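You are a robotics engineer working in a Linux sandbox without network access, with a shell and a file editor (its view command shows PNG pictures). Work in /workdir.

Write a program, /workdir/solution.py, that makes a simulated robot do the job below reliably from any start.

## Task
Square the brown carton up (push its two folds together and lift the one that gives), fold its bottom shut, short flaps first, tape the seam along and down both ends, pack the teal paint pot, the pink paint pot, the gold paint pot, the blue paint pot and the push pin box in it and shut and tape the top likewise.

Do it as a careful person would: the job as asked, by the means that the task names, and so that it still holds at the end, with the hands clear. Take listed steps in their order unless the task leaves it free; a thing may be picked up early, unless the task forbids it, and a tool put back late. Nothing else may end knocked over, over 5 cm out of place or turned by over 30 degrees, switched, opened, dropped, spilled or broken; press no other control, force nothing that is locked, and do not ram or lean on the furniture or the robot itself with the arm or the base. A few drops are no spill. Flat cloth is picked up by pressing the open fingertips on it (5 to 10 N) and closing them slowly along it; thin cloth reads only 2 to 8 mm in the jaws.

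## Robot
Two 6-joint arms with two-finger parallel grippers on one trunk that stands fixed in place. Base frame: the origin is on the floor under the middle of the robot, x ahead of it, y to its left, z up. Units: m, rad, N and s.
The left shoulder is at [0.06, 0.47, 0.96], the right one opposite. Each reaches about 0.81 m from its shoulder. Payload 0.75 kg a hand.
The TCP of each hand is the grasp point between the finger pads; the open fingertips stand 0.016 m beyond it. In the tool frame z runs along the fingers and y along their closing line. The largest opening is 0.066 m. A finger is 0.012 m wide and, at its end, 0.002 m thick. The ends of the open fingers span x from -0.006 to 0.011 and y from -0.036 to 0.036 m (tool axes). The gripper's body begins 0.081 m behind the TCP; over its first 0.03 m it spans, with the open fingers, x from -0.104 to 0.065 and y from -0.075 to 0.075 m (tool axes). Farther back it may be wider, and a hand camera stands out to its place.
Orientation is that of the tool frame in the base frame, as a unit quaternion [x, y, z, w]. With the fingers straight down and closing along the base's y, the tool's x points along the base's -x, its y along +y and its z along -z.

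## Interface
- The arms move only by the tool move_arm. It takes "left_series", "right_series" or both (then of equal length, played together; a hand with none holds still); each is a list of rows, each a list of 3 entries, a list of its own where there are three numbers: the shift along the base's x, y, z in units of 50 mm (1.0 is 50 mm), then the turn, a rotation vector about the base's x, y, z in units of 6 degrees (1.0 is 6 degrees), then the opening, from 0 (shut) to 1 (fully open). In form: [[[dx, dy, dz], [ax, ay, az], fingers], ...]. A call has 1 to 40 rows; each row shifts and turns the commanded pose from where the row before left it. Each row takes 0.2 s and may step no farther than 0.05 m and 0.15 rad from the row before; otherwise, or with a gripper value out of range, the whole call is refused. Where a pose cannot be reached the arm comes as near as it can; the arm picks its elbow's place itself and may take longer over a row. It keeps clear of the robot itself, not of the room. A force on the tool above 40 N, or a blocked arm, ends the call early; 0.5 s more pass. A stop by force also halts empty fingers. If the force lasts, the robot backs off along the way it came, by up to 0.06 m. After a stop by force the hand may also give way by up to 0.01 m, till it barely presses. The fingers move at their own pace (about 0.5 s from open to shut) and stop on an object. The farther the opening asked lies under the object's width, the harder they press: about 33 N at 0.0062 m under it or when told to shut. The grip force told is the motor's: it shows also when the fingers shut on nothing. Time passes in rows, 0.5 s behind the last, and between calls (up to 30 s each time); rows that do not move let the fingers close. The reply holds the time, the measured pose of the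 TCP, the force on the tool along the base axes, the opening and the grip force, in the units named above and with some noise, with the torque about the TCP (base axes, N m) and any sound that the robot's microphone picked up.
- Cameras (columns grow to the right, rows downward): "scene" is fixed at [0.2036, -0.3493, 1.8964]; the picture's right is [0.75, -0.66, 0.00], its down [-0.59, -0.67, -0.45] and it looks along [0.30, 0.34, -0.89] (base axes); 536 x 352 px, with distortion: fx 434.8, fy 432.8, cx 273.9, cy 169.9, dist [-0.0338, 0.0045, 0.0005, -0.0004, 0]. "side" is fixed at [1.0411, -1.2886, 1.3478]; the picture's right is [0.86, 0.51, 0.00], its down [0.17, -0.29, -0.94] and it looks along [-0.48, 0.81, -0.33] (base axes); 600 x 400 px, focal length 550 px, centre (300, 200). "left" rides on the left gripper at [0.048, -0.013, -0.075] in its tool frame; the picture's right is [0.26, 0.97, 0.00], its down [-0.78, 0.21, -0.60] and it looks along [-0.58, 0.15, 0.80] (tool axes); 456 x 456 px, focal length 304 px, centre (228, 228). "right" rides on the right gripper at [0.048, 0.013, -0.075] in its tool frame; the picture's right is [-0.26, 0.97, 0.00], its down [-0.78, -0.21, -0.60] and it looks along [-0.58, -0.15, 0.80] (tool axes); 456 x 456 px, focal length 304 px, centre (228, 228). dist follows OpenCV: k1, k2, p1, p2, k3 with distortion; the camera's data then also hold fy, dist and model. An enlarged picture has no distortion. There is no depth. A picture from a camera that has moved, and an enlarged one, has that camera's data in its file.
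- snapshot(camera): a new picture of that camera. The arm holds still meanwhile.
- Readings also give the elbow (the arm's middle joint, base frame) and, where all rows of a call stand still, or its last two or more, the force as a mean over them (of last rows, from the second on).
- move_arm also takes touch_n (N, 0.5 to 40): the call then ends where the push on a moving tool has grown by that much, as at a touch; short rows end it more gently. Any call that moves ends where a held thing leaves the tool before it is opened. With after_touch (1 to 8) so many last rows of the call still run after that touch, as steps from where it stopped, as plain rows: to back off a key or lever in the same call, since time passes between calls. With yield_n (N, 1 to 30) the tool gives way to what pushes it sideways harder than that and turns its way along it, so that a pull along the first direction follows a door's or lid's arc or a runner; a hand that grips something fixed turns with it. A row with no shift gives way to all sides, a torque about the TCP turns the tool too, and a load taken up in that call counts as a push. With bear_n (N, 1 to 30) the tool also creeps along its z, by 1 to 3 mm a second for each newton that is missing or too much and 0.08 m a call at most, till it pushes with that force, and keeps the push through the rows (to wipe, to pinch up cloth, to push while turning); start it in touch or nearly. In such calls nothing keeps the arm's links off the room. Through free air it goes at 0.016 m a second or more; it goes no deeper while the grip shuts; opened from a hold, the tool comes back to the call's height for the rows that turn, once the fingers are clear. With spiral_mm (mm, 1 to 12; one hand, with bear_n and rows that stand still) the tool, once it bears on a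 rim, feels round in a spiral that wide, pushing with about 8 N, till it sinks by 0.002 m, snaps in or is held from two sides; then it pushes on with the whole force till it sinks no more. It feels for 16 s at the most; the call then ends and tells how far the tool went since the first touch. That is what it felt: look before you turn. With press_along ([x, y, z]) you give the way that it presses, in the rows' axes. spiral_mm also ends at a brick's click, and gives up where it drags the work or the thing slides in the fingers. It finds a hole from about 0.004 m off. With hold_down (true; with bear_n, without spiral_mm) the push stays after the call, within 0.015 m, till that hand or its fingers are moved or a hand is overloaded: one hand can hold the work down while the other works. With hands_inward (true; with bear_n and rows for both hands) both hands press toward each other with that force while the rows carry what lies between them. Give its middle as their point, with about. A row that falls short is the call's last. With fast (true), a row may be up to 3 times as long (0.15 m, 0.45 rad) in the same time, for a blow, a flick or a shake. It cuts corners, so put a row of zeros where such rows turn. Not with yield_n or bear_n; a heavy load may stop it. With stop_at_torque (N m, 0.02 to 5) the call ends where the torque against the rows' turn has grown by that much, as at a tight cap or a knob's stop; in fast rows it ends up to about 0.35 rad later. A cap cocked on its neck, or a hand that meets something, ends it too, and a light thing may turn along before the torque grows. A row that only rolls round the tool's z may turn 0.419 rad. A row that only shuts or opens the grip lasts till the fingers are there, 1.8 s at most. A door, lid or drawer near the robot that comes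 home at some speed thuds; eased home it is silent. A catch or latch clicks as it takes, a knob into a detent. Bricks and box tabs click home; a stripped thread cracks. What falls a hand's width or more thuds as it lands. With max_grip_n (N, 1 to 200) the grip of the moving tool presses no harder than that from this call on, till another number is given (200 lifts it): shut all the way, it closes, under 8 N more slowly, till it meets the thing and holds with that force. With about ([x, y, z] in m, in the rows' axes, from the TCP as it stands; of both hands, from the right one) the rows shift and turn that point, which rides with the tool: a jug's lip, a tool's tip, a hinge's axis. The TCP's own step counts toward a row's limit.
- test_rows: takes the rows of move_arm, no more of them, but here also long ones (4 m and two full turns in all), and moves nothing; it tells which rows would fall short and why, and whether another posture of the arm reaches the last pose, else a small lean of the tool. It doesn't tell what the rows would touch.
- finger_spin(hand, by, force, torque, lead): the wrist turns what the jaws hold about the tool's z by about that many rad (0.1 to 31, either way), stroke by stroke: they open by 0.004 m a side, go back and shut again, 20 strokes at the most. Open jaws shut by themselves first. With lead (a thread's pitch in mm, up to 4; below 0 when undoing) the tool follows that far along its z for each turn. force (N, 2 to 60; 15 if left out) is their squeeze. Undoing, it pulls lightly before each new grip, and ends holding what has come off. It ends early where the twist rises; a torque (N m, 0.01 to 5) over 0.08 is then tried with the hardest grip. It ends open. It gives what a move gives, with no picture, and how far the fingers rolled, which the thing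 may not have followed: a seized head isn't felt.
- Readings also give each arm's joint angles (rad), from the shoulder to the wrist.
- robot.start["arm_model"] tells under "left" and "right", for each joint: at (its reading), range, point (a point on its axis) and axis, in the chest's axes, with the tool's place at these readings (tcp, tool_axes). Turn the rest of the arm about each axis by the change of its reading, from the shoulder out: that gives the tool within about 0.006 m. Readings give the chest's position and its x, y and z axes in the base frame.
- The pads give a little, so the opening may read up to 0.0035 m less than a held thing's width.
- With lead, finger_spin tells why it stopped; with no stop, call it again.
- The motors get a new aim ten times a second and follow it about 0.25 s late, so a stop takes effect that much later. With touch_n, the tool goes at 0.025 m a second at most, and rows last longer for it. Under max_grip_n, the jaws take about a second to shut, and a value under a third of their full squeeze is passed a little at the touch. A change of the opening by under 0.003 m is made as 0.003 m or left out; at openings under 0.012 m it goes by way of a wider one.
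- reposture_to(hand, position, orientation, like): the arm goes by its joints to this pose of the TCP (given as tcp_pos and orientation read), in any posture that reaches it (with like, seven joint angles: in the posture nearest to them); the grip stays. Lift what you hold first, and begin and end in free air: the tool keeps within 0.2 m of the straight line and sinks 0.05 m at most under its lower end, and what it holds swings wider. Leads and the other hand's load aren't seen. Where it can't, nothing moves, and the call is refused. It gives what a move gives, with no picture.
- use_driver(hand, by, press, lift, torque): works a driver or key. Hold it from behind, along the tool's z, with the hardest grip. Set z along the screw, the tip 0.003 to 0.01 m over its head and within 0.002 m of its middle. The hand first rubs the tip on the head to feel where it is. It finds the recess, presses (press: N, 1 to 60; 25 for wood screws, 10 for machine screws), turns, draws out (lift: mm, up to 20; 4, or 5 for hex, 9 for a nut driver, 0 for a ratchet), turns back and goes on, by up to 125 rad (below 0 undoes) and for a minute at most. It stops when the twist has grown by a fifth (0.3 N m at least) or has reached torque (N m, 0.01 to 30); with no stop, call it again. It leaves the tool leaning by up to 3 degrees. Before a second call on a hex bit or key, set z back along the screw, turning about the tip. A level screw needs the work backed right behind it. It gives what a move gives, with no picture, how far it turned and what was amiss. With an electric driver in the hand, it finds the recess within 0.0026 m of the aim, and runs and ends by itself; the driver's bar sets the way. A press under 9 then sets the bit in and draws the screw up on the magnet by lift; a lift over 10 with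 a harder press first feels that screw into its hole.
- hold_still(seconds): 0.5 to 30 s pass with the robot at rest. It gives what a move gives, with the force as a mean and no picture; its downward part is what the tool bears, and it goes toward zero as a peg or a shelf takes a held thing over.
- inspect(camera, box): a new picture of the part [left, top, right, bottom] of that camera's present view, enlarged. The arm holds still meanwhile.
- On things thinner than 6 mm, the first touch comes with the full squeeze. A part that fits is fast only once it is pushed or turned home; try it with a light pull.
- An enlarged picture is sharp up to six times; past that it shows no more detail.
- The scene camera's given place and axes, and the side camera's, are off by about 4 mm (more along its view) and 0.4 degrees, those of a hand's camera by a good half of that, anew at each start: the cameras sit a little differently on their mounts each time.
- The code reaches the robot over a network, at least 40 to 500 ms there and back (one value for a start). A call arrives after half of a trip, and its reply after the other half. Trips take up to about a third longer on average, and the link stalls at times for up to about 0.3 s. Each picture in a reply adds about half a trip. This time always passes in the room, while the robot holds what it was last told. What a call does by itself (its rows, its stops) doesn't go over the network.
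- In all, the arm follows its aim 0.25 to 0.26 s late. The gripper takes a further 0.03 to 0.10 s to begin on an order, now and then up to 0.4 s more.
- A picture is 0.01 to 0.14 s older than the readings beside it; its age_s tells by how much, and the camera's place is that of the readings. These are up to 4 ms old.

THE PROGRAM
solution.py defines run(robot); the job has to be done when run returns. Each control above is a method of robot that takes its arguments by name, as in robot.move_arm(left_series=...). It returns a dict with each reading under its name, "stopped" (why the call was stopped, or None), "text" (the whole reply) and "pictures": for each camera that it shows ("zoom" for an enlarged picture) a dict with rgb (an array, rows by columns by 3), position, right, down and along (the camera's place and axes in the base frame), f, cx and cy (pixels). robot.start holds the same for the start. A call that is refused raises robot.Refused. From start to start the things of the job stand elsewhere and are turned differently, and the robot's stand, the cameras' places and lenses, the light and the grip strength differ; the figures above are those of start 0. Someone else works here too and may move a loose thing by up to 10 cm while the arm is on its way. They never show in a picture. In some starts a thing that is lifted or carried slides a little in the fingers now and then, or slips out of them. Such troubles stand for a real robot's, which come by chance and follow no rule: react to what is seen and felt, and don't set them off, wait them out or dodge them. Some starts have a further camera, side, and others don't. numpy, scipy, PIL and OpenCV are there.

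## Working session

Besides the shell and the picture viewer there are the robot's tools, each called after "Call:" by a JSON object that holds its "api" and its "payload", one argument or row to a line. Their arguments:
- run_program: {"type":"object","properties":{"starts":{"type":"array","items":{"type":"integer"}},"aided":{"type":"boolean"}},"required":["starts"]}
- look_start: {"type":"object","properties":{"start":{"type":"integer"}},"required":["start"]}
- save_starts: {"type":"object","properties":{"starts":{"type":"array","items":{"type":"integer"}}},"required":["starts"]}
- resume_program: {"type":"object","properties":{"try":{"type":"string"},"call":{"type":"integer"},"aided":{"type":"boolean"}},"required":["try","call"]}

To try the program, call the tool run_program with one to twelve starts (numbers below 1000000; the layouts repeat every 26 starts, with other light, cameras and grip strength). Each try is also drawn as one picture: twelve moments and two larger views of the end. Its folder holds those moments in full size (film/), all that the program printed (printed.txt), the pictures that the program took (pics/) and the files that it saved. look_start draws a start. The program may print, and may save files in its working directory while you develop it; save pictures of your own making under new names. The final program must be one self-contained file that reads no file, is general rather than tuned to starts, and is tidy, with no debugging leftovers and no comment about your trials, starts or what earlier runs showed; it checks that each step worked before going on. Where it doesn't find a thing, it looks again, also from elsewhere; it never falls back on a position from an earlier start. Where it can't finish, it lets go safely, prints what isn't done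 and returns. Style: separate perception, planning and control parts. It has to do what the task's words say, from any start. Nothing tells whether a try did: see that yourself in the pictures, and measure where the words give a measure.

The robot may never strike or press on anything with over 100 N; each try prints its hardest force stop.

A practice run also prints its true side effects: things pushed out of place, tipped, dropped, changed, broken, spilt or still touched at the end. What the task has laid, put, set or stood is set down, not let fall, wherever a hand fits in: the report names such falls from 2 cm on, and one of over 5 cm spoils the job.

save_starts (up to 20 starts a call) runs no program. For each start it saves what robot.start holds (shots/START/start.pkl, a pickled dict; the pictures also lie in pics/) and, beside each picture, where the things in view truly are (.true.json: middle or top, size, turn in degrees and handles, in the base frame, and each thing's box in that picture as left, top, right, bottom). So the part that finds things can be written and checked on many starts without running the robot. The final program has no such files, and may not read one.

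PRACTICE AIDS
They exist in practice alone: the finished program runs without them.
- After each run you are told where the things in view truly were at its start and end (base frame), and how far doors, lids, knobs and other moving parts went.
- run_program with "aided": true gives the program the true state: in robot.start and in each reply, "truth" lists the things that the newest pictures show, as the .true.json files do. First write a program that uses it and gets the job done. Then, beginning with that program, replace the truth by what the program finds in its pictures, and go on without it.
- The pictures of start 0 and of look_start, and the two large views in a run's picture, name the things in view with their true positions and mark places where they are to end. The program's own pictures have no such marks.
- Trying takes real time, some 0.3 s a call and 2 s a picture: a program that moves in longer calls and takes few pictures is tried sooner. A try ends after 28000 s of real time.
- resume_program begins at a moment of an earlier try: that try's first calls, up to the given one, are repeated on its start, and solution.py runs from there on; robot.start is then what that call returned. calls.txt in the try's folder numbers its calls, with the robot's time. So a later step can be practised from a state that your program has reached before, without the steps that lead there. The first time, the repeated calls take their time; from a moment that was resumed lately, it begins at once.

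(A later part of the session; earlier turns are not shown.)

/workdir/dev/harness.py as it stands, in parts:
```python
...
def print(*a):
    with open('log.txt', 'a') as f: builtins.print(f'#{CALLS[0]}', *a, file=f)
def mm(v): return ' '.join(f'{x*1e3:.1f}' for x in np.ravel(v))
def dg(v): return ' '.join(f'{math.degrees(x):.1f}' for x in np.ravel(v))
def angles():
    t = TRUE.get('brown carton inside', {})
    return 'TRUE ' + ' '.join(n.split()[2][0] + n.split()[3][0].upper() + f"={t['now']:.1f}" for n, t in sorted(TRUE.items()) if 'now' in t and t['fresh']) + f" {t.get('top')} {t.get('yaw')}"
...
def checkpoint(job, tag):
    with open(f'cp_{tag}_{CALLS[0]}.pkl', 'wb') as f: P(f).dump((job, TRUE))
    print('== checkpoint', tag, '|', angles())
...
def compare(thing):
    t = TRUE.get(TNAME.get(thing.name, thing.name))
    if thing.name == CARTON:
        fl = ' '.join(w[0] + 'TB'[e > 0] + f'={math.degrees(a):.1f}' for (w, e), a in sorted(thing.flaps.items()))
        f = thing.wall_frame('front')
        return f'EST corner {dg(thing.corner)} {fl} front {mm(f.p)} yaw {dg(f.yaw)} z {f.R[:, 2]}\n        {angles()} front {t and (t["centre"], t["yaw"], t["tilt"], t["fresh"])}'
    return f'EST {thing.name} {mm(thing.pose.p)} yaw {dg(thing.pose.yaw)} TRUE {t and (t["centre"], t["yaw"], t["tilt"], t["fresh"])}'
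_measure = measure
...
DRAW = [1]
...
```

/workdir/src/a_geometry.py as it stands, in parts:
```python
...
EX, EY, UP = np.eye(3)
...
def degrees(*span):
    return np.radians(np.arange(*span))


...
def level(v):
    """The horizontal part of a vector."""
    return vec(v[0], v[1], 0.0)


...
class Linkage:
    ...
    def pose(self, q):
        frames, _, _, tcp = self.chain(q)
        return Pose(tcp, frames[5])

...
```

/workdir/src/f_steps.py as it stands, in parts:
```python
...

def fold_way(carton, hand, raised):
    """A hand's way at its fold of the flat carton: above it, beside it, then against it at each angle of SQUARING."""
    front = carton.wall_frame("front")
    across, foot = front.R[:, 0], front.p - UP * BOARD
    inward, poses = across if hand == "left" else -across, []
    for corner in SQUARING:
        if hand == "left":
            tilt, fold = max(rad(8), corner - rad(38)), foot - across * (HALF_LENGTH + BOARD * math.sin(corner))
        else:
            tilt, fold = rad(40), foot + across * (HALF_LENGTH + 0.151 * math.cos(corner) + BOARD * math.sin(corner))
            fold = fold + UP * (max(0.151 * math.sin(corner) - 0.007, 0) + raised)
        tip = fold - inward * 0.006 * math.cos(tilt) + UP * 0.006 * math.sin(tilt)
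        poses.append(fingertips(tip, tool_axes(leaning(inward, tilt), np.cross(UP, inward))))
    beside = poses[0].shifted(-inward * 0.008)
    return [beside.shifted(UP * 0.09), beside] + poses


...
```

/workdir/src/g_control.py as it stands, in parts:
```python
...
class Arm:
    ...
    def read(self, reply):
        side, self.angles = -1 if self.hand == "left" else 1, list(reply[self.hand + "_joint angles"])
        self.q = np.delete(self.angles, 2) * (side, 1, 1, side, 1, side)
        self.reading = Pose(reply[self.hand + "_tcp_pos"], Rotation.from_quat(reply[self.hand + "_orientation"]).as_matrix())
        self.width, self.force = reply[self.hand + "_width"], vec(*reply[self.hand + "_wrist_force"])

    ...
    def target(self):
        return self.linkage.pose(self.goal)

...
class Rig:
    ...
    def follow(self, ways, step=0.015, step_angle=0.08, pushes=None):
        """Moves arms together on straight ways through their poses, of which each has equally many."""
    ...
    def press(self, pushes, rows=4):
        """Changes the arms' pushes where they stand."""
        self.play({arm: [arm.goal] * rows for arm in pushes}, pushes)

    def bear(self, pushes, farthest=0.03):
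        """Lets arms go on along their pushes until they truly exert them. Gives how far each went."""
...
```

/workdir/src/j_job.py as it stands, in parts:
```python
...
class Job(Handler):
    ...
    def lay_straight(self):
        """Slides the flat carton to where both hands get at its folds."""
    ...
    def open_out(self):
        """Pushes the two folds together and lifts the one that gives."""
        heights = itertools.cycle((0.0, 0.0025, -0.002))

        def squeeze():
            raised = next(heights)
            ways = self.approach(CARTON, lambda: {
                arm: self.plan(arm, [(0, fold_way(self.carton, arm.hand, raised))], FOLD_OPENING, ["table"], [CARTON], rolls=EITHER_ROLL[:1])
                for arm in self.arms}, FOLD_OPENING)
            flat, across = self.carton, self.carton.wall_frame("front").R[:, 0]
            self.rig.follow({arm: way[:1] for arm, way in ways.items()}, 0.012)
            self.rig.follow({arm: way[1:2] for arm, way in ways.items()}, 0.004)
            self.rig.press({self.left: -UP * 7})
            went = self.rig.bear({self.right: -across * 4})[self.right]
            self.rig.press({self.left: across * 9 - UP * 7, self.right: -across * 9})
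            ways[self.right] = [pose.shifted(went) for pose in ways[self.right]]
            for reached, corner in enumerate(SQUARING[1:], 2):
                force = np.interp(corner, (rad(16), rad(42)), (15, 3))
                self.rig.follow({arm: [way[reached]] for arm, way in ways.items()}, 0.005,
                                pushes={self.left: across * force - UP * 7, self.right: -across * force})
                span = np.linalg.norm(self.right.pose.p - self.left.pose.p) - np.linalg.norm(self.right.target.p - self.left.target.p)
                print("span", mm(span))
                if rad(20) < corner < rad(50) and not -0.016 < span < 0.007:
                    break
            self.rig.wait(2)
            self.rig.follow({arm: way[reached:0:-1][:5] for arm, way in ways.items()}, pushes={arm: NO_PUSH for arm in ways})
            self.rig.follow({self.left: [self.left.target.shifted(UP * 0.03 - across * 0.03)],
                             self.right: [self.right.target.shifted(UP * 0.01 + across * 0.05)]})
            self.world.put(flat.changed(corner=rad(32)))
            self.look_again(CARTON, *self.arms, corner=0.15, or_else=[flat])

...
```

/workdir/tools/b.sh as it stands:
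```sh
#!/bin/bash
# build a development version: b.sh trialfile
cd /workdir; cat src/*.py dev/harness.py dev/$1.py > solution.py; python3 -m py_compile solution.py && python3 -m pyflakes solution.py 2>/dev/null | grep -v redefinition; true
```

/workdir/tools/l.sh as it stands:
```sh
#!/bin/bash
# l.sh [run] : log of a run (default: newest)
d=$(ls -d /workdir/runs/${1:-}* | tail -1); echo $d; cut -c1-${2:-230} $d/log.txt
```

```bash
cd /workdir; tools/l.sh "" 200
```

```text
/workdir/runs/076_start4
#74       l p 468 216 845 | off -0.7 -1.0 -0.5 | -0.1 -0.0 -0.3 | push [0. 0. 0.] F [ 8. -6. -3.] w 45.6
#74       TRUE bB=0.0 bT=0.0 bW=178.0 fB=0.1 fT=0.1 lB=0.0 lT=0.0 lW=2.0 [0.414, 0.102, 0.818] -97.0
#75       r p 416 -170 842 | off -1.9 4.4 -4.6 | -0.4 4.3 -3.3 | push [0. 0. 0.] F [ 5.  4. -4.] w 45.6
#75       TRUE bB=0.0 bT=0.0 bW=178.0 fB=0.1 fT=0.1 lB=0.0 lT=0.0 lW=2.0 [0.414, 0.102, 0.818] -97.0
#76       r p 417 -174 844 | off -1.0 -0.5 -3.2 | -0.2 0.1 0.1 | push [0. 0. 0.] F [ 6.  4. -2.] w 45.6
#76       TRUE bB=0.0 bT=0.0 bW=178.0 fB=0.1 fT=0.1 lB=0.0 lT=0.0 lW=2.0 [0.414, 0.102, 0.818] -97.0
#79    measure share 0.89 of 270 doubt 0.3 0.2 2.1 EST corner 2.0 bT=0.0 bB=0.0 fT=0.0 fB=0.0 lT=0.0 lB=0.0 rT=0.0 rB=0.0 front 453.0 99.6 743.2 yaw -97.2 z [-0.992  0.125  0.   ]
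        TRUE bB=0.0 bW=178.0 fB=0.1 fT=0.1 lB=0.0 lT=0.0 lW=2.0 rT=0.0 rW=2.0 [0.414, 0.102, 0.818] -97.0 front ([0.455, 0.097, 0.742], -97.0, 0, True)
#80       l p 467 217 846 | off -0.5 0.5 0.5 | -0.1 -0.0 -0.2 | push [0. 0. 0.] F [ 4. -2. -2.] w 45.6
#80       r p 418 -175 844 | off -0.4 -0.7 -2.8 | -0.2 -0.1 -0.2 | push [0. 0. 0.] F [ 3.  3. -3.] w 45.6
#80       TRUE bB=0.0 bW=178.0 fB=0.1 fT=0.1 lB=0.0 lT=0.0 lW=2.0 rT=0.0 rW=2.0 [0.414, 0.102, 0.818] -97.0
#81       r p 418 -175 844 | off -0.1 -1.1 -2.6 | -0.1 0.1 -0.3 | push [0. 0. 0.] F [ 1.  2. -3.] w 45.6
#81       TRUE bB=0.0 bW=178.0 fB=0.1 fT=0.1 lB=0.0 lT=0.0 lW=2.0 rT=0.0 rW=2.0 [0.414, 0.102, 0.818] -97.0
#82       r p 419 -174 848 | off 1.0 -0.2 1.2 | 0.1 -0.2 -0.1 | push [0. 0. 0.] F [-1.  1. -5.] w 45.6
#82       TRUE bB=0.0 bW=178.0 fB=0.1 fT=0.1 lB=0.0 lT=0.0 lW=2.0 rT=0.0 rW=2.0 [0.414, 0.102, 0.818] -97.0
#83       l p 465 218 755 | off -2.5 1.3 -0.6 | 0.1 0.4 0.0 | push [0. 0. 0.] F [-2.  2.  6.] w 45.6
#83       r p 421 -174 759 | off 2.4 0.2 2.4 | 0.3 -0.3 0.0 | push [0. 0. 0.] F [-5. -2.  4.] w 45.6
#83       TRUE bB=0.0 bW=178.0 fB=0.1 fT=0.1 lB=0.0 lT=0.0 lW=2.0 rT=0.0 rW=2.0 [0.414, 0.102, 0.818] -97.0
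#84       l p 465 208 756 | off -1.6 -0.7 -0.2 | -0.1 -0.0 -0.1 | push [0. 0. 0.] F [-6.  4.  3.] w 45.6
#84       r p 421 -166 759 | off 1.8 0.4 2.3 | 0.2 -0.3 -0.0 | push [0. 0. 0.] F [-6. -4.  4.] w 45.6
#84       TRUE bT=0.0 bW=178.0 fB=0.1 fT=0.1 lB=0.0 lT=0.0 lW=2.0 rT=0.0 rW=2.0 [0.414, 0.102, 0.818] -97.0
#85       l p 466 208 755 | off -1.2 -0.6 -0.7 | -0.0 -0.0 0.0 | push [-0. -0. -7.] F [ 2.  0. 10.] w 46.1
#85       TRUE bT=0.0 bW=178.0 fB=0.1 fT=0.1 lB=0.0 lT=0.0 lW=2.0 rT=0.0 rW=2.0 [0.414, 0.102, 0.818] -97.0
#86       r p 422 -164 761 | off 2.5 2.6 3.9 | 0.6 -0.1 -0.2 | push [ 0.  4. -0.] F [-2. -4. -0.] w 45.6
#86       TRUE bT=0.0 bW=178.0 fB=0.1 fT=0.1 lB=0.0 lT=0.0 lW=2.0 rT=0.0 rW=2.0 [0.414, 0.103, 0.818] -97.0
#87       r p 423 -162 761 | off 3.0 1.1 4.1 | 0.6 -0.2 -0.1 | push [ 0.  4. -0.] F [-5. -6.  4.] w 45.6
#87       TRUE bT=0.0 bW=178.0 fB=0.1 fT=0.1 lB=0.0 lT=0.0 lW=2.0 rT=0.0 rW=2.0 [0.414, 0.104, 0.818] -97.0
#88       l p 467 210 755 | off -0.0 1.5 -0.6 | 0.3 -0.1 0.2 | push [-1. -9. -7.] F [-4. 12.  5.] w 45.6
#88       r p 423 -161 762 | off 3.2 2.1 4.6 | 0.6 -0.2 0.1 | push [ 1.  9. -0.] F [-2. -9. -2.] w 45.6
#88       TRUE bT=0.0 bW=178.0 fB=0.1 fT=0.1 lB=0.0 lT=0.0 lW=2.0 rT=0.0 rW=2.0 [0.414, 0.105, 0.818] -97.0
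#89       l p 467 209 755 | off 0.3 0.2 -1.0 | 0.0 -0.1 0.4 | push [ -2. -15.  -7.] F [ 3. 14.  1.] w 45.6
#89       r p 425 -161 775 | off 5.3 1.7 4.3 | 0.5 -1.0 0.4 | push [ 2. 15. -0.] F [  1. -13.  -7.] w 45.8
#89       TRUE bT=0.0 bW=178.0 fB=0.1 fT=0.1 lB=0.0 lT=0.0 lW=2.0 rT=0.0 rW=2.0 [0.416, 0.106, 0.822] -97.0
#89 span -1.9
#90       l p 446 172 757 | off -21.3 -37.2 0.9 | -1.7 0.1 -2.5 | push [ -2. -15.  -7.] F [-0. -0. -1.] w 45.6
#90       r p 413 -135 804 | off -7.8 23.7 12.1 | 2.2 -0.5 2.2 | push [ 2. 15. -0.] F [-1. -1. -6.] w 45.6
#90       TRUE bB=0.0 bT=0.0 bW=178.0 fB=0.1 lB=0.0 lT=0.0 lW=2.0 rT=0.0 rW=2.0 [0.405, 0.06, 0.818] -96.0
#90 span -60.2
#91       l p 452 186 756 | off -14.4 -24.5 -0.1 | -1.1 0.1 -2.1 | push [-1. -9. -7.] F [ 3. -4.  2.] w 45.8
#91       r p 417 -132 829 | off -4.6 15.2 7.6 | 1.3 -0.4 1.4 | push [ 1.  9. -0.] F [-0. -0. -5.] w 45.6
#91       TRUE bB=0.0 bT=0.0 bW=178.0 fB=0.1 lB=0.0 lT=0.0 lW=2.0 rT=0.0 rW=2.0 [0.405, 0.06, 0.818] -96.0
#91 span -38.2
#93       l p 465 210 756 | off -1.7 1.1 0.2 | 0.1 0.3 -0.1 | push [0. 0. 0.] F [ 2. -0. -3.] w 45.6
#93       r p 420 -160 766 | off -0.1 3.2 8.9 | 0.8 -0.1 0.6 | push [0. 0. 0.] F [-7. -3. 14.] w 46.3
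#93       TRUE bB=0.0 bT=0.0 bW=178.0 fT=0.1 lB=0.0 lT=0.0 lW=2.0 rT=0.1 rW=2.0 [0.406, 0.058, 0.822] -95.0
#94       l p 469 238 783 | off -1.9 -0.6 -2.6 | 0.1 0.2 -0.2 | push [0. 0. 0.] F [ 4. -3. -3.] w 45.6
#94       r p 416 -213 769 | off 2.7 0.3 1.9 | 0.3 -0.3 0.1 | push [0. 0. 0.] F [ 4.  4. -5.] w 45.6
#94       TRUE bB=0.0 bT=0.0 bW=178.0 fT=0.1 lB=0.0 lT=0.0 lW=2.0 rT=0.1 rW=2.0 [0.399, 0.042, 0.82] -94.0
#97    measure share 0.14 of 223 doubt 1.7 6.4 17.0 8.7 EST corner 28.9 bT=0.0 bB=0.0 fT=0.0 fB=0.0 lT=0.0 lB=0.0 rT=0.0 rB=0.0 front 451.7 99.9 743.2 yaw -99.7 z [-0.986  0.169  0.   ]
        TRUE bB=0.0 bT=0.0 bW=178.0 lB=0.0 lT=0.0 lW=2.0 rB=0.1 rT=0.1 rW=2.0 [0.399, 0.042, 0.82] -94.0 front ([0.441, 0.041, 0.743], -94.0, 1, True)
#97    measure share 0.45 of 233 doubt 1.0 7.4 7.8 5.9 EST corner 2.1 bT=0.0 bB=0.0 fT=0.0 fB=0.0 lT=0.0 lB=0.0 rT=0.0 rB=0.0 front 443.4 100.5 743.2 yaw -94.0 z [-0.998  0.069  0.   ]
        TRUE bB=0.0 bT=0.0 bW=178.0 lB=0.0 lT=0.0 lW=2.0 rB=0.1 rT=0.1 rW=2.0 [0.399, 0.042, 0.82] -94.0 front ([0.441, 0.041, 0.743], -94.0, 1, True)
#97    measure share 0.38 of 193 doubt 1.6 0.5 8.7 2.6 EST corner 24.6 bT=0.0 bB=0.0 fT=0.0 fB=0.0 lT=0.0 lB=0.0 rT=0.0 rB=0.0 front 427.8 38.5 743.2 yaw -93.9 z [-0.998  0.067  0.   ]
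        TRUE bB=0.0 bT=0.0 bW=178.0 lB=0.0 lT=0.0 lW=2.0 rB=0.1 rT=0.1 rW=2.0 [0.399, 0.042, 0.82] -94.0 front ([0.441, 0.041, 0.743], -94.0, 1, True)
#97    measure share 0.70 of 256 doubt 0.6 0.6 5.3 3.4 EST corner 1.6 bT=0.0 bB=0.0 fT=0.0 fB=0.0 lT=0.0 lB=0.0 rT=0.0 rB=0.0 front 439.9 44.0 743.2 yaw -93.7 z [-0.998  0.065  0.   ]
        TRUE bB=0.0 bT=0.0 bW=178.0 lB=0.0 lT=0.0 lW=2.0 rB=0.1 rT=0.1 rW=2.0 [0.399, 0.042, 0.82] -94.0 front ([0.441, 0.041, 0.743], -94.0, 1, True)
#98       l p 298 619 1051 | off -1.7 -0.6 0.6 | -0.0 -0.1 -0.1 | push [0. 0. 0.] F [5. 2. 3.] w 45.6
#98       TRUE bB=0.0 bT=0.0 bW=178.0 fB=0.1 fT=0.1 rB=0.1 rT=0.1 rW=2.0 [0.399, 0.043, 0.819] -94.0
#99       r p 299 -622 1050 | off -1.1 -1.8 -0.2 | 0.0 -0.2 0.0 | push [0. 0. 0.] F [ 1.  0. -4.] w 45.6
#99       TRUE  [0.399, 0.043, 0.818] -94.0
#100    measure share 0.46 of 111 doubt 3.1 4.7 12.9 87.7 EST corner 29.0 bT=0.0 bB=0.0 fT=0.0 fB=0.0 lT=0.0 lB=0.0 rT=0.0 rB=0.0 front 425.5 34.7 743.2 yaw -93.8 z [-0.998  0.067  0.   ]
        TRUE  [0.399, 0.043, 0.818] -94.0 front ([0.441, 0.04, 0.742], -94.0, 0, True)
#100    measure share 0.99 of 75 doubt 1.4 1.1 8.9 39.5 EST corner 1.4 bT=0.0 bB=0.0 fT=0.0 fB=0.0 lT=0.0 lB=0.0 rT=0.0 rB=0.0 front 440.1 43.4 743.2 yaw -93.6 z [-0.998  0.062  0.   ]
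        TRUE  [0.399, 0.043, 0.818] -94.0 front ([0.441, 0.04, 0.742], -94.0, 0, True)
#101       l p 447 159 846 | off -0.2 -1.9 0.1 | 0.1 0.1 0.1 | push [0. 0. 0.] F [-6.  5.  1.] w 45.6
#101       TRUE bB=0.0 bT=0.0 bW=178.0 fB=0.1 fT=0.1 lB=0.0 lT=0.0 lW=2.0 rW=2.0 [0.399, 0.043, 0.818] -94.0
#102       r p 423 -233 847 | off 0.2 -0.8 -2.8 | -0.3 -0.0 -0.0 | push [0. 0. 0.] F [ 0. -1.  2.] w 45.6
#102       TRUE bW=178.0 fB=0.1 fT=0.1 lB=0.0 lT=0.0 lW=2.0 rB=0.1 rT=0.1 rW=2.0 [0.399, 0.043, 0.818] -94.0
#105    measure share 0.80 of 268 doubt 0.4 0.2 2.5 EST corner 1.4 bT=0.0 bB=0.0 fT=0.0 fB=0.0 lT=0.0 lB=0.0 rT=0.0 rB=0.0 front 438.9 43.4 743.2 yaw -93.8 z [-0.998  0.066  0.   ]
        TRUE bB=0.0 bW=178.0 fB=0.1 fT=0.1 lB=0.0 lT=0.0 lW=2.0 rT=0.1 rW=2.0 [0.399, 0.043, 0.818] -94.0 front ([0.441, 0.04, 0.742], -94.0, 0, True)
#106       l p 447 159 844 | off -0.0 -1.9 -1.4 | 0.1 0.1 0.2 | push [0. 0. 0.] F [ 4. -3.  0.] w 45.6
#106       r p 421 -233 846 | off 0.3 -0.7 -3.4 | 0.0 0.2 -0.1 | push [0. 0. 0.] F [ 6.  2. -3.] w 45.6
#106       TRUE bB=0.0 bW=178.0 fB=0.1 fT=0.1 lB=0.0 lT=0.0 lW=2.0 rT=0.1 rW=2.0 [0.399, 0.043, 0.818] -94.0
#107       l p 443 161 841 | off -3.6 -0.5 -5.0 | -0.0 0.3 -0.4 | push [0. 0. 0.] F [ 8. -6. -3.] w 45.6
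#107       r p 422 -232 851 | off 1.0 -0.2 1.2 | -0.1 -0.5 -0.1 | push [0. 0. 0.] F [ 6.  2. -5.] w 45.6
#107       TRUE bB=0.0 bW=178.0 fB=0.1 fT=0.1 lB=0.0 lT=0.0 lW=2.0 rT=0.1 rW=2.0 [0.399, 0.043, 0.818] -94.0
#108       l p 445 162 844 | off -1.7 0.9 -1.7 | -0.0 0.4 -0.3 | push [0. 0. 0.] F [-1. -1. -4.] w 45.6
#108       TRUE bB=0.0 bW=178.0 fB=0.1 fT=0.1 lB=0.0 lT=0.0 lW=2.0 rT=0.1 rW=2.0 [0.399, 0.043, 0.818] -94.0
#109       l p 447 163 845 | off 0.7 1.7 -0.6 | 0.3 -0.1 0.2 | push [0. 0. 0.] F [-0. -1. -5.] w 45.6
#109       TRUE bB=0.0 bW=178.0 fB=0.1 fT=0.1 lB=0.0 lT=0.0 lW=2.0 rT=0.1 rW=2.0 [0.399, 0.043, 0.818] -94.0
#110       l p 446 162 758 | off -0.2 1.1 2.4 | -0.0 -0.1 0.1 | push [0. 0. 0.] F [ 1. -1.  2.] w 45.6
#110       r p 422 -232 763 | off 1.3 0.5 3.0 | -0.2 -0.4 0.0 | push [0. 0. 0.] F [-4. -2.  5.] w 45.6
#110       TRUE bB=0.0 bW=178.0 fB=0.1 fT=0.1 lB=0.0 lT=0.0 lW=2.0 rT=0.1 rW=2.0 [0.399, 0.043, 0.818] -94.0
#111       l p 445 153 758 | off -1.2 -0.0 1.8 | -0.1 0.1 0.0 | push [0. 0. 0.] F [-7.  5.  2.] w 45.6
#111       r p 422 -224 762 | off 0.9 0.2 2.4 | 0.4 -0.5 0.1 | push [0. 0. 0.] F [-5. -3.  3.] w 45.6
#111       TRUE bB=0.0 bW=178.0 fB=0.1 fT=0.1 lB=0.0 lT=0.0 lW=2.0 rT=0.1 rW=2.0 [0.399, 0.043, 0.818] -94.0
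#112       l p 445 153 755 | off -1.0 -0.3 -0.7 | 0.1 -0.1 0.0 | push [-0. -0. -7.] F [ 4. -2. 10.] w 45.6
#112       TRUE bB=0.0 bW=178.0 fB=0.1 fT=0.1 lB=0.0 lT=0.0 lW=2.0 rT=0.1 rW=2.0 [0.399, 0.043, 0.818] -94.0
#113       r p 422 -219 763 | off 1.0 4.6 3.7 | 0.5 -0.4 0.2 | push [ 0.  4. -0.] F [-3. -3. -0.] w 45.6
#113       TRUE bB=0.0 bW=178.0 fB=0.1 fT=0.1 lB=0.0 lT=0.0 lW=2.0 rT=0.1 rW=2.0 [0.4, 0.044, 0.819] -94.0
#114       r p 423 -218 763 | off 1.8 1.7 3.9 | 0.5 -0.5 -0.1 | push [ 0.  4. -0.] F [-4. -6.  4.] w 45.6
#114       TRUE bB=0.0 bW=178.0 fB=0.1 fT=0.1 lB=0.0 lT=0.0 lW=2.0 rT=0.1 rW=2.0 [0.4, 0.046, 0.819] -94.0
#115       r p 424 -217 763 | off 2.2 0.2 3.6 | 0.6 -0.5 -0.2 | push [ 0.  4. -0.] F [-7. -8.  5.] w 45.8
#115       TRUE bB=0.0 bW=178.0 fB=0.1 fT=0.1 lB=0.0 lT=0.0 lW=2.0 rT=0.1 rW=2.0 [0.4, 0.046, 0.819] -94.0
#116       l p 446 155 755 | off -0.2 2.1 -0.5 | 0.3 -0.0 0.3 | push [-1. -9. -7.] F [-5. 13.  3.] w 45.4
#116       r p 425 -217 764 | off 3.2 0.3 4.0 | 0.5 -0.6 -0.0 | push [ 1.  9. -0.] F [ -6. -11.   0.] w 45.8
#116       TRUE bB=0.0 bW=178.0 fB=0.1 fT=0.1 lB=0.0 lT=0.0 lW=2.0 rT=0.1 rW=2.0 [0.401, 0.046, 0.819] -94.0
#117       l p 447 155 756 | off 0.5 1.0 -0.2 | 0.1 -0.2 0.2 | push [ -1. -15.  -7.] F [-2. 16.  1.] w 45.6
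#117       r p 425 -217 776 | off 3.7 -0.0 2.1 | 0.3 -0.7 0.4 | push [ 1. 15. -0.] F [ -1. -15.  -6.] w 45.8
#117       TRUE bB=0.0 bW=178.0 fB=0.1 fT=0.1 lB=0.0 lT=0.0 lW=2.0 rT=0.1 rW=2.0 [0.402, 0.049, 0.822] -94.0
#117 span 1.0
#118       l p 448 155 756 | off 1.5 1.1 -0.2 | 0.1 -0.3 0.2 | push [ -1. -15.  -7.] F [ 2. 12. -1.] w 45.6
#118       r p 427 -215 798 | off 5.0 -2.7 3.9 | 0.6 -0.7 0.1 | push [ 1. 15. -0.] F [ -2. -13.  -4.] w 45.8
#118       TRUE bB=0.0 bW=178.0 fB=0.1 fT=0.1 lB=0.0 lT=0.0 lW=2.0 rT=0.1 rW=2.0 [0.404, 0.054, 0.828] -94.0
#118 span 4.1
#119       l p 433 138 755 | off -12.9 -16.5 -0.6 | -0.8 -0.1 -1.4 | push [-1. -9. -7.] F [ 3. -3.  2.] w 45.6
#119       r p 416 -184 830 | off -6.7 16.9 6.2 | 1.1 -0.4 1.9 | push [ 1.  9. -0.] F [-1.  0. -5.] w 45.6
#119       TRUE bB=0.3 bT=0.3 bW=178.0 fB=0.3 lB=0.1 lT=0.1 lW=2.0 rT=-0.1 rW=2.0 [0.404, 0.028, 0.818] -95.0
#119 span -31.7
#121       l p 445 156 756 | off -1.5 2.8 0.5 | 0.4 0.2 0.1 | push [0. 0. 0.] F [-0.  1. -4.] w 45.6
#121       r p 422 -215 765 | off 0.5 2.4 5.9 | 0.7 -0.1 0.2 | push [0. 0. 0.] F [-7. -4. 11.] w 46.1
#121       TRUE bB=0.3 bT=0.3 bW=178.0 fB=0.3 lB=0.1 lT=0.1 lW=2.0 rT=0.0 rW=2.0 [0.403, 0.026, 0.822] -94.0
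#122       l p 448 184 786 | off 0.2 0.7 -0.1 | 0.2 -0.1 -0.1 | push [0. 0. 0.] F [ 6. -5. -3.] w 45.6
#122       r p 420 -267 771 | off 1.7 0.1 1.1 | 0.1 -0.7 0.1 | push [0. 0. 0.] F [ 5.  2. -6.] w 45.6
#122       TRUE bB=0.3 bT=0.3 bW=178.0 fT=0.1 lB=0.1 lT=0.1 lW=2.0 rT=0.0 rW=2.0 [0.396, 0.006, 0.818] -93.0
#125    measure share 0.12 of 226 doubt 1.4 7.1 21.4 10.2 EST corner 29.7 bT=0.0 bB=0.0 fT=0.0 fB=0.0 lT=0.0 lB=0.0 rT=0.0 rB=0.0 front 438.0 43.4 743.2 yaw -92.8 z [-0.999  0.049  0.   ]
        TRUE bB=0.3 bT=0.3 bW=178.0 lB=0.1 lT=0.1 lW=2.0 rB=0.1 rT=0.0 rW=2.0 [0.396, 0.006, 0.818] -93.0 front ([0.438, 0.004, 0.742], -93.0, 0, True)
#125    measure share 0.46 of 231 doubt 0.9 7.0 7.2 6.6 EST corner 1.2 bT=0.0 bB=0.0 fT=0.0 fB=0.0 lT=0.0 lB=0.0 rT=0.0 rB=0.0 front 438.1 43.5 743.2 yaw -92.6 z [-0.999  0.046  0.   ]
        TRUE bB=0.3 bT=0.3 bW=178.0 lB=0.1 lT=0.1 lW=2.0 rB=0.1 rT=0.0 rW=2.0 [0.396, 0.006, 0.818] -93.0 front ([0.438, 0.004, 0.742], -93.0, 0, True)
#125    measure share 0.44 of 187 doubt 1.4 0.5 7.3 2.6 EST corner 24.2 bT=0.0 bB=0.0 fT=0.0 fB=0.0 lT=0.0 lB=0.0 rT=0.0 rB=0.0 front 424.8 4.4 743.2 yaw -92.7 z [-0.999  0.047  0.   ]
        TRUE bB=0.3 bT=0.3 bW=178.0 lB=0.1 lT=0.1 lW=2.0 rB=0.1 rT=0.0 rW=2.0 [0.396, 0.006, 0.818] -93.0 front ([0.438, 0.004, 0.742], -93.0, 0, True)
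#125    measure share 0.81 of 251 doubt 0.6 0.6 5.3 4.0 EST corner 1.5 bT=0.0 bB=0.0 fT=0.0 fB=0.0 lT=0.0 lB=0.0 rT=0.0 rB=0.0 front 436.3 7.3 743.2 yaw -92.8 z [-0.999  0.049  0.   ]
        TRUE bB=0.3 bT=0.3 bW=178.0 lB=0.1 lT=0.1 lW=2.0 rB=0.1 rT=0.0 rW=2.0 [0.396, 0.006, 0.818] -93.0 front ([0.438, 0.004, 0.742], -93.0, 0, True)
#125 trouble with opening the carton out: the right hand has no way to go
#126       l p 448 185 786 | off -0.0 2.0 -0.4 | 0.3 -0.1 -0.1 | push [0. 0. 0.] F [ 4. -3. -3.] w 45.6
#126       r p 419 -268 771 | off 0.6 -0.6 1.4 | 0.1 -0.6 0.1 | push [0. 0. 0.] F [ 4.  2. -4.] w 45.6
#126       TRUE bB=0.3 bT=0.3 bW=178.0 lB=0.1 lT=0.1 lW=2.0 rB=0.1 rT=0.0 rW=2.0 [0.396, 0.006, 0.818] -93.0
#127       l p 448 185 786 | off -0.1 2.0 0.6 | 0.3 -0.1 -0.1 | push [0. 0. 0.] F [ 6. -4. -3.] w 57.6
#127       r p 419 -268 771 | off 0.5 -0.7 1.6 | 0.1 -0.6 0.2 | push [0. 0. 0.] F [ 4.  2. -5.] w 57.6
#127       TRUE bB=0.3 bT=0.3 bW=178.0 lB=0.1 lT=0.1 lW=2.0 rB=0.1 rT=0.0 rW=2.0 [0.396, 0.006, 0.818] -93.0
#128       l p 297 620 1051 | off -3.2 -0.3 0.6 | -0.2 0.2 -0.0 | push [0. 0. 0.] F [5. 2. 1.] w 57.6
#128       TRUE bB=0.3 bT=0.3 bW=178.0 fB=0.3 fT=0.1 rB=0.1 rT=0.0 rW=2.0 [0.396, 0.006, 0.818] -93.0
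#129       r p 299 -622 1049 | off -0.7 -1.9 -1.0 | -0.2 -0.0 0.1 | push [0. 0. 0.] F [ 0.  1. -3.] w 57.6
#129       TRUE  [0.396, 0.006, 0.818] -93.0
#129 trouble with opening the carton out: the right hand has no way to go
#130       l p 296 620 1051 | off -4.5 -0.4 1.1 | -0.1 0.1 0.1 | push [0. 0. 0.] F [3. 3. 1.] w 57.6
#130       r p 299 -622 1049 | off -1.2 -2.3 -0.7 | -0.2 0.0 -0.1 | push [0. 0. 0.] F [ 1. -0. -3.] w 57.6
#130       TRUE  [0.396, 0.006, 0.818] -93.0
#131       l p 296 620 1051 | off -4.5 -0.4 1.1 | -0.1 0.1 0.1 | push [0. 0. 0.] F [2. 1. 0.] w 65.8
#131       r p 299 -623 1050 | off -0.8 -2.5 -0.1 | -0.2 -0.1 -0.1 | push [0. 0. 0.] F [ 1. -0. -2.] w 65.8
#131       TRUE  [0.396, 0.006, 0.818] -93.0
#132       l p 442 125 847 | off -0.5 -0.1 0.9 | -0.3 -0.0 -0.0 | push [0. 0. 0.] F [-6.  6. -0.] w 45.6
#132       TRUE bB=0.3 bT=0.3 bW=178.0 fB=0.3 fT=0.1 lB=0.1 lT=0.1 lW=2.0 rW=2.0 [0.396, 0.006, 0.818] -93.0
#133       r p 422 -270 848 | off -0.8 -1.7 -1.4 | -0.2 0.2 -0.2 | push [0. 0. 0.] F [ 1. -1.  3.] w 45.6
#133       TRUE bW=178.0 fB=0.3 fT=0.1 lB=0.1 lT=0.1 lW=2.0 rB=0.1 rT=0.0 rW=2.0 [0.396, 0.006, 0.818] -93.0
#136    measure share 0.85 of 267 doubt 0.4 0.2 2.1 EST corner 1.5 bT=0.0 bB=0.0 fT=0.0 fB=0.0 lT=0.0 lB=0.0 rT=0.0 rB=0.0 front 436.1 6.6 743.2 yaw -92.7 z [-0.999  0.047  0.   ]
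        TRUE bB=0.3 bW=178.0 fB=0.3 fT=0.1 lB=0.1 lT=0.1 lW=2.0 rT=0.0 rW=2.0 [0.396, 0.006, 0.818] -93.0 front ([0.438, 0.004, 0.742], -93.0, 0, True)
#136 trouble with opening the carton out: the right hand has no way to go
#137       l p 442 123 846 | off -0.4 -2.3 0.4 | -0.3 -0.0 -0.2 | push [0. 0. 0.] F [-1.  2.  2.] w 45.6
#137       r p 422 -270 848 | off -0.7 -1.6 -1.3 | -0.2 0.3 -0.2 | push [0. 0. 0.] F [ 1. -0.  2.] w 45.6
#137       TRUE bB=0.3 bW=178.0 fB=0.3 fT=0.1 lB=0.1 lT=0.1 lW=2.0 rT=0.0 rW=2.0 [0.396, 0.006, 0.818] -93.0
#138       l p 442 123 846 | off -0.2 -2.4 0.4 | -0.4 -0.1 -0.3 | push [0. 0. 0.] F [-1.  1.  1.] w 57.6
#138       r p 422 -270 848 | off -1.0 -1.3 -2.0 | -0.1 0.2 -0.1 | push [0. 0. 0.] F [1. 0. 2.] w 57.6
#138       TRUE bB=0.3 bW=178.0 fB=0.3 fT=0.1 lB=0.1 lT=0.1 lW=2.0 rT=0.0 rW=2.0 [0.396, 0.006, 0.818] -93.0
#139       l p 298 619 1051 | off -2.3 -0.7 1.2 | -0.2 -0.0 0.1 | push [0. 0. 0.] F [5. 2. 2.] w 57.6
#139       TRUE bB=0.3 bT=0.3 bW=178.0 fB=0.3 fT=0.1 lW=2.0 rT=0.0 rW=2.0 [0.396, 0.006, 0.818] -93.0
#140       r p 299 -622 1049 | off -1.2 -2.3 -0.7 | -0.2 0.0 -0.1 | push [0. 0. 0.] F [ 1.  0. -3.] w 57.6
#140       TRUE  [0.396, 0.006, 0.818] -93.0
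#140 Traceback (most recent call last):
  File "solution.py", line 1585, in run
    try: trial(job)
         ~~~~~^^^^^
  File "solution.py", line 1591, in trial
    job.open_out(); checkpoint(job,'opened')
    ~~~~~~~~~~~~^^
  File "solution.py", line 1504, in open_out
    self.persist("opening the carton out", lambda: self.carton.corner > rad(22), squeeze, 5)
    ~~~~~~~~~~~~^^^^^^^^^^^^^^^^^^^^^^^^^^^^^^^^^^^^^^^^^^^^^^^^^^^^^^^^^^^^^^^^^^^^^^^^^^^^
  File "solution.py", line 1368, in persist
    raise Trouble(f"{what} did not work")
<run_path>.Trouble: opening the carton out did not work

#140 end, cpu 9.1 TRUE  [0.396, 0.006, 0.818] -93.0
```

```bash
cd /workdir; grep -h "zL" runs/074*/log.txt runs/075*/log.txt | cut -c1-220
```

```text
#88 20 40 -0.002 zL 756.4 zR 758.2 d 377.1 : 7:2.0(0.821) 10:4.9(0.819) rest 2.0
#108 20 48 -0.002 zL 756.6 zR 757.5 d 378.8 : 7:2.0(0.819) 10:2.0(0.819) 13:2.0(0.818) 16:2.0(0.818) 19:2.0(0.818) rest 2.0
#126 20 40 0.003 zL 755.5 zR 759.1 d 377.8 : 7:2.0(0.823) 10:2.9(0.822) 13:8.0(0.819) rest 2.0
#143 12 40 0.003 zL 755.8 zR 759.9 d 375.8 : 7:2.3(0.822) 10:5.8(0.819) rest 2.0
#163 20 40 0.006 zL 756.0 zR 763.7 d 375.6 : 7:2.0(0.818) 10:2.0(0.818) 13:2.0(0.819) 16:2.0(0.818) 19:2.0(0.818) rest 2.0
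#186 20 30 0.005 zL 756.3 zR 763.0 d 374.9 : 7:2.0(0.818) 10:2.0(0.818) 13:2.0(0.819) 16:2.0(0.819) 19:2.0(0.82) rest 2.0
#204 20 40 0 zL 756.6 zR 758.2 d 376.9 : 7:2.0(0.822) 10:2.0(0.822) 13:6.3(0.819) rest 2.0
#90 8 40 -0.001 zL 755.6 zR 754.1 758.1 758.2 d 375.1 : 7:2.0(0.821) 9:2.0(0.821) 11:4.1(0.82) rest 2.0 [0.413, 0.103, 0.818]
#108 8 40 0.002 zL 755.6 zR 757.1 757.5 758.1 d 374.1 : 7:2.0(0.822) 9:2.0(0.822) 11:6.6(0.818) rest 2.0 [0.414, 0.102, 0.818]
#126 8 40 0.004 zL 755.6 zR 759.1 758.7 759.4 d 375.0 : 7:2.0(0.822) 9:2.0(0.822) 11:3.6(0.821) rest 2.0 [0.414, 0.102, 0.818]
#145 -25 40 -0.001 zL 752.7 zR 754.1 757.6 758.1 d 377.7 : 7:2.0(0.821) 9:2.0(0.821) 11:2.0(0.821) 13:6.1(0.819) rest 2.0 [0.414, 0.102, 0.818]
#163 -25 40 0.002 zL 752.7 zR 757.1 758.2 758.7 d 377.6 : 7:2.0(0.822) 9:2.0(0.822) 11:3.2(0.822) rest 2.0 [0.414, 0.101, 0.818]
#182 -25 40 0.004 zL 752.6 zR 759.1 758.1 758.6 d 377.4 : 7:2.0(0.823) 9:2.0(0.823) 11:2.1(0.823) 13:6.9(0.819) rest 2.0 [0.414, 0.102, 0.818]
#200 8 20 0.003 zL 754.7 zR 758.9 758.2 761.0 d 370.8 : 7:2.0(0.822) 9:2.0(0.822) 11:6.6(0.818) rest 2.0 [0.414, 0.102, 0.818]
#217 8 20 0.006 zL 755.2 zR 761.9 761.4 763.3 d 369.7 : 7:2.0(0.822) 9:3.2(0.821) rest 2.0 [0.414, 0.102, 0.818]
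#238 -25 10 0.003 zL 752.8 zR 758.6 758.6 759.1 d 372.1 : 7:2.0(0.822) 9:2.0(0.822) 11:2.0(0.822) 13:2.0(0.823) 16:2.0(0.823) 19:2.0(0.823) rest 2.0 [0.413, 0.093, 0.818]
#259 -25 0 0.001 zL 753.2 zR 755.8 756.6 759.1 d 370.1 : 7:2.0(0.821) 9:2.0(0.821) 11:2.0(0.821) 13:2.0(0.822) 16:2.0(0.822) 19:2.0(0.822) rest 2.0 [0.414, 0.097, 0.818]
#279 -25 -8 0 zL 753.4 zR 755.5 756.5 756.7 d 370.9 : 7:2.0(0.822) 9:2.0(0.822) 11:2.0(0.822) 13:2.0(0.822) 16:2.0(0.822) 19:2.0(0.822) rest 2.0 [0.415, 0.099, 0.818]
```

```bash
cd /workdir; python3 - <<'E'
p='src/f_steps.py'; s=open(p).read()
s=s.replace('def fold_way(carton, hand, raised):','def fold_way(carton, hand, slant):')
s=s.replace('max(rad(8), corner - rad(38))','max(rad(11), corner - rad(38))')
s=s.replace('tilt, fold = rad(40), foot','tilt, fold = slant, foot')
s=s.replace('UP * (max(0.151 * math.sin(corner) - 0.007, 0) + raised)','UP * max(0.151 * math.sin(corner) - 0.008, 0)')
open(p,'w').write(s)
p='src/j_job.py'; s=open(p).read()
s=s.replace('heights = itertools.cycle((0.0, 0.0025, -0.002))','slants = itertools.cycle(np.radians((39, 34, 42)))')
s=s.replace('''            raised = next(heights)
''','''            self.lay_straight()
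            slant = next(slants)
''').replace('arm.hand, raised))','arm.hand, slant))')
s=s.replace('''            self.rig.follow({arm: way[1:2] for arm, way in ways.items()}, 0.004)
            self.rig.press({self.left: -UP * 7})
            went = self.rig.bear({self.right: -across * 4})[self.right]
            self.rig.press({self.left: across * 9 - UP * 7, self.right: -across * 9})
''','''            self.rig.follow({arm: way[1:2] for arm, way in ways.items()}, 0.004, pushes={arm: -UP * 2 for arm in ways})
            self.rig.press({self.left: -UP * 7})
            went = level(self.rig.bear({self.right: -across * 5 - UP * 2})[self.right])
            self.rig.press({self.left: across * 9 - UP * 7, self.right: -across * 9 - UP})
            print("z", mm([arm.pose.p[2] for arm in ways]), mm([arm.target.p[2] for arm in ways]), mm(went))
''')
s=s.replace('print("span", mm(span))','print("span", dg(corner), mm(span), TRUE.get("brown carton left wall",{}).get("now"))')
open(p,'w').write(s)
E
cat > dev/t6.py <<'E'
RESUME=('072_start4','straight')
def trial(job):
    DRAW[0]=0
    job.open_out(); checkpoint(job,'opened')
E
python3 - <<'E'
p='/workdir/dev/harness.py'; s=open(p).read()
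s=s.replace("""        fl = ' '.join(w[0] + 'TB'[e > 0] + f'={math.degrees(a):.1f}' for (w, e), a in sorted(thing.flaps.items()))""","""        fl = ' '.join(w[0] + 'TB'[e > 0] + f'={math.degrees(a):.0f}' for (w, e), a in sorted(thing.flaps.items()) if abs(a) > .02)""")
s=s.replace("""yaw {dg(f.yaw)} z {f.R[:, 2]}\\n        {angles()} front {t and (t["centre"], t["yaw"], t["tilt"], t["fresh"])}'""","""yaw {dg(f.yaw)} | {angles()} front {t and (t["centre"], t["yaw"], t["tilt"])}'""")
s=s.replace("""f"={t['now']:.1f}" for n, t in sorted(TRUE.items()) if 'now' in t and t['fresh']) + f" {t.get('top')} {t.get('yaw')}\"""","""f"={t['now']:.0f}" for n, t in sorted(TRUE.items()) if 'now' in t and t['fresh'] and abs(t['now']) > 1 and 'back wall' not in n)""")
s=s.replace("""'doubt', mm(np.sqrt(np.diag(fit.doubt))), compare(out))""","""compare(out))""")
open(p,'w').write(s)
E
tools/b.sh t6
```

```text
(no output)
```

Call:
{"api": "resume_program", "payload": {
  "try": "072_start4",
  "call": 73,
  "aided": true
}}

```text
start 4: the program ran to its end; ended at 264 s after 28 calls; force stops 0; side effects: none; picture: runs/077_start4/film.png
truly, at the start (base frame, m): brown carton middle [0.463, 0.092, 0.742], turned -93.0 degrees; teal paint pot middle [0.59, 0.215, 0.76], turned -79.0 degrees; brown carton inside top [0.421, 0.095, 0.818], turned -93.0 degrees; pink paint pot middle [0.61, 0.322, 0.76], turned -102.0 degrees; gold paint pot middle [0.499, -0.312, 0.76], turned -84.0 degrees; blue paint pot middle [0.743, -0.344, 0.76], turned -105.0 degrees; push pin box middle [0.463, 0.29, 0.757], turned -90.0 degrees; brown carton left bottom flap middle [0.382, 0.127, 0.748], turned to 0.0 degrees (shut 90.0, open 0.0); brown carton back bottom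 flap middle [0.369, -0.053, 0.751], turned to 0.0 degrees (shut 90.0, open 0.0); brown carton front bottom flap middle [0.377, 0.097, 0.742], turned to 0.0 degrees (shut 90.0, open 0.0); brown carton left wall middle [0.464, 0.123, 0.748], turned to 2.0 degrees (shut 90.0, open 0.0); brown carton back wall middle [0.455, -0.057, 0.751], turned to 178.0 degrees (shut 90.0, open 0.0); brown carton left top flap middle [0.547, 0.118, 0.748], turned to 0.0 degrees (shut 90.0, open 0.0); brown carton front top flap middle [0.549, 0.088, 0.742], turned to 0.0 degrees (shut 90.0, open 0.0); brown carton back top flap middle [0.542, -0.062, 0.751], turned to 0.0 degrees (shut 90.0, open 0.0)
truly, at the end (base frame, m): brown carton middle [0.456, 0.101, 0.742], turned -97.0 degrees; teal paint pot middle [0.331, 0.354, 0.76], turned -79.0 degrees; brown carton inside top [0.414, 0.106, 0.818], turned -97.0 degrees; pink paint pot middle [0.61, 0.322, 0.76], turned -102.0 degrees; gold paint pot middle [0.499, -0.312, 0.76], turned -84.0 degrees; blue paint pot middle [0.743, -0.344, 0.76], turned -105.0 degrees; push pin box middle [0.454, 0.403, 0.757], turned -55.0 degrees; brown carton left wall middle [0.461, 0.14, 0.779], turned to 26.9 degrees (shut 90.0, open 0.0); brown carton left bottom flap middle [0.379, 0.15, 0.779], turned to 0.0 degrees (shut 90.0, open 0.0); brown carton left top flap middle [0.543, 0.129, 0.779], turned to 0.0 degrees (shut 90.0, open 0.0); brown carton right wall middle [0.435, -0.071, 0.776], turned to 26.9 degrees (shut 90.0, open 0.0); brown carton right bottom flap middle [0.353, -0.06, 0.776], turned to 0.0 degrees (shut 90.0, open 0.0); brown carton right top flap middle [0.516, -0.081, 0.776], turned to 0.0 degrees (shut 90.0, open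 0.0); brown carton back wall middle [0.439, -0.032, 0.813], turned to 153.1 degrees (shut 90.0, open 0.0); brown carton front bottom flap middle [0.37, 0.112, 0.742], turned to 0.3 degrees (shut 90.0, open 0.0); brown carton front top flap middle [0.542, 0.09, 0.742], turned to 0.1 degrees (shut 90.0, open 0.0)
truly, parts that move: brown carton left bottom flap turns from 90 (shut) to 0 (open) degrees: 0 at the start, 0 to 0 on the way, 0 at the end; brown carton back bottom flap turns from 90 (shut) to 0 (open) degrees: 0 at the start, 0 to 0 on the way, 0 at the end; brown carton front bottom flap turns from 90 (shut) to 0 (open) degrees: 0 at the start, 0 to 0.3 on the way, 0.3 at the end; brown carton left wall turns from 90 (shut) to 0 (open) degrees: 2 at the start, 2 to 84.9 on the way, 26.9 at the end; brown carton back wall turns from 90 (shut) to 0 (open) degrees: 178 at the start, 95.1 to 178 on the way, 153.1 at the end; brown carton left top flap turns from 90 (shut) to 0 (open) degrees: 0 at the start, 0 to 0 on the way, 0 at the end; brown carton front top flap turns from 90 (shut) to 0 (open) degrees: 0 at the start, 0 to 0.1 on the way, 0.1 at the end; brown carton back top flap turns from 90 (shut) to 0 (open) degrees: 0 at the start, 0 to 0 on the way, 0 at the end
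```

```bash
cd /workdir; tools/l.sh "" 200
```

```text
/workdir/runs/077_start4
#79    measure share 0.88 of 246 EST corner 2.0  front 453.1 100.2 743.2 yaw -97.1 | TRUE lW=2 rW=2 front ([0.455, 0.097, 0.742], -97.0, 0)
#88 z 756.1 758.1 756.2 754.7 0.7 5.9 0.0
#89 span 8.0 1.7 7.4
#90 span 16.0 0.9 16.0
#91 span 28.0 0.7 27.7
#92 span 42.0 2.3 40.6
#93 span 56.0 2.3 55.5
#94 span 70.0 2.8 69.9
#95 span 84.0 3.3 84.7
#101    measure share 0.81 of 294 EST corner 27.2  front 454.1 103.6 743.2 yaw -97.4 | TRUE lW=27 rW=27 front ([0.456, 0.101, 0.742], -97.0, 0)
#101    measure share 0.18 of 217 EST corner 0.3  front 454.2 103.7 743.2 yaw -97.6 | TRUE lW=27 rW=27 front ([0.456, 0.101, 0.742], -97.0, 0)
#101 == checkpoint opened | TRUE lW=27 rW=27
#101 end, cpu 0.8 TRUE lW=27 rW=27
```

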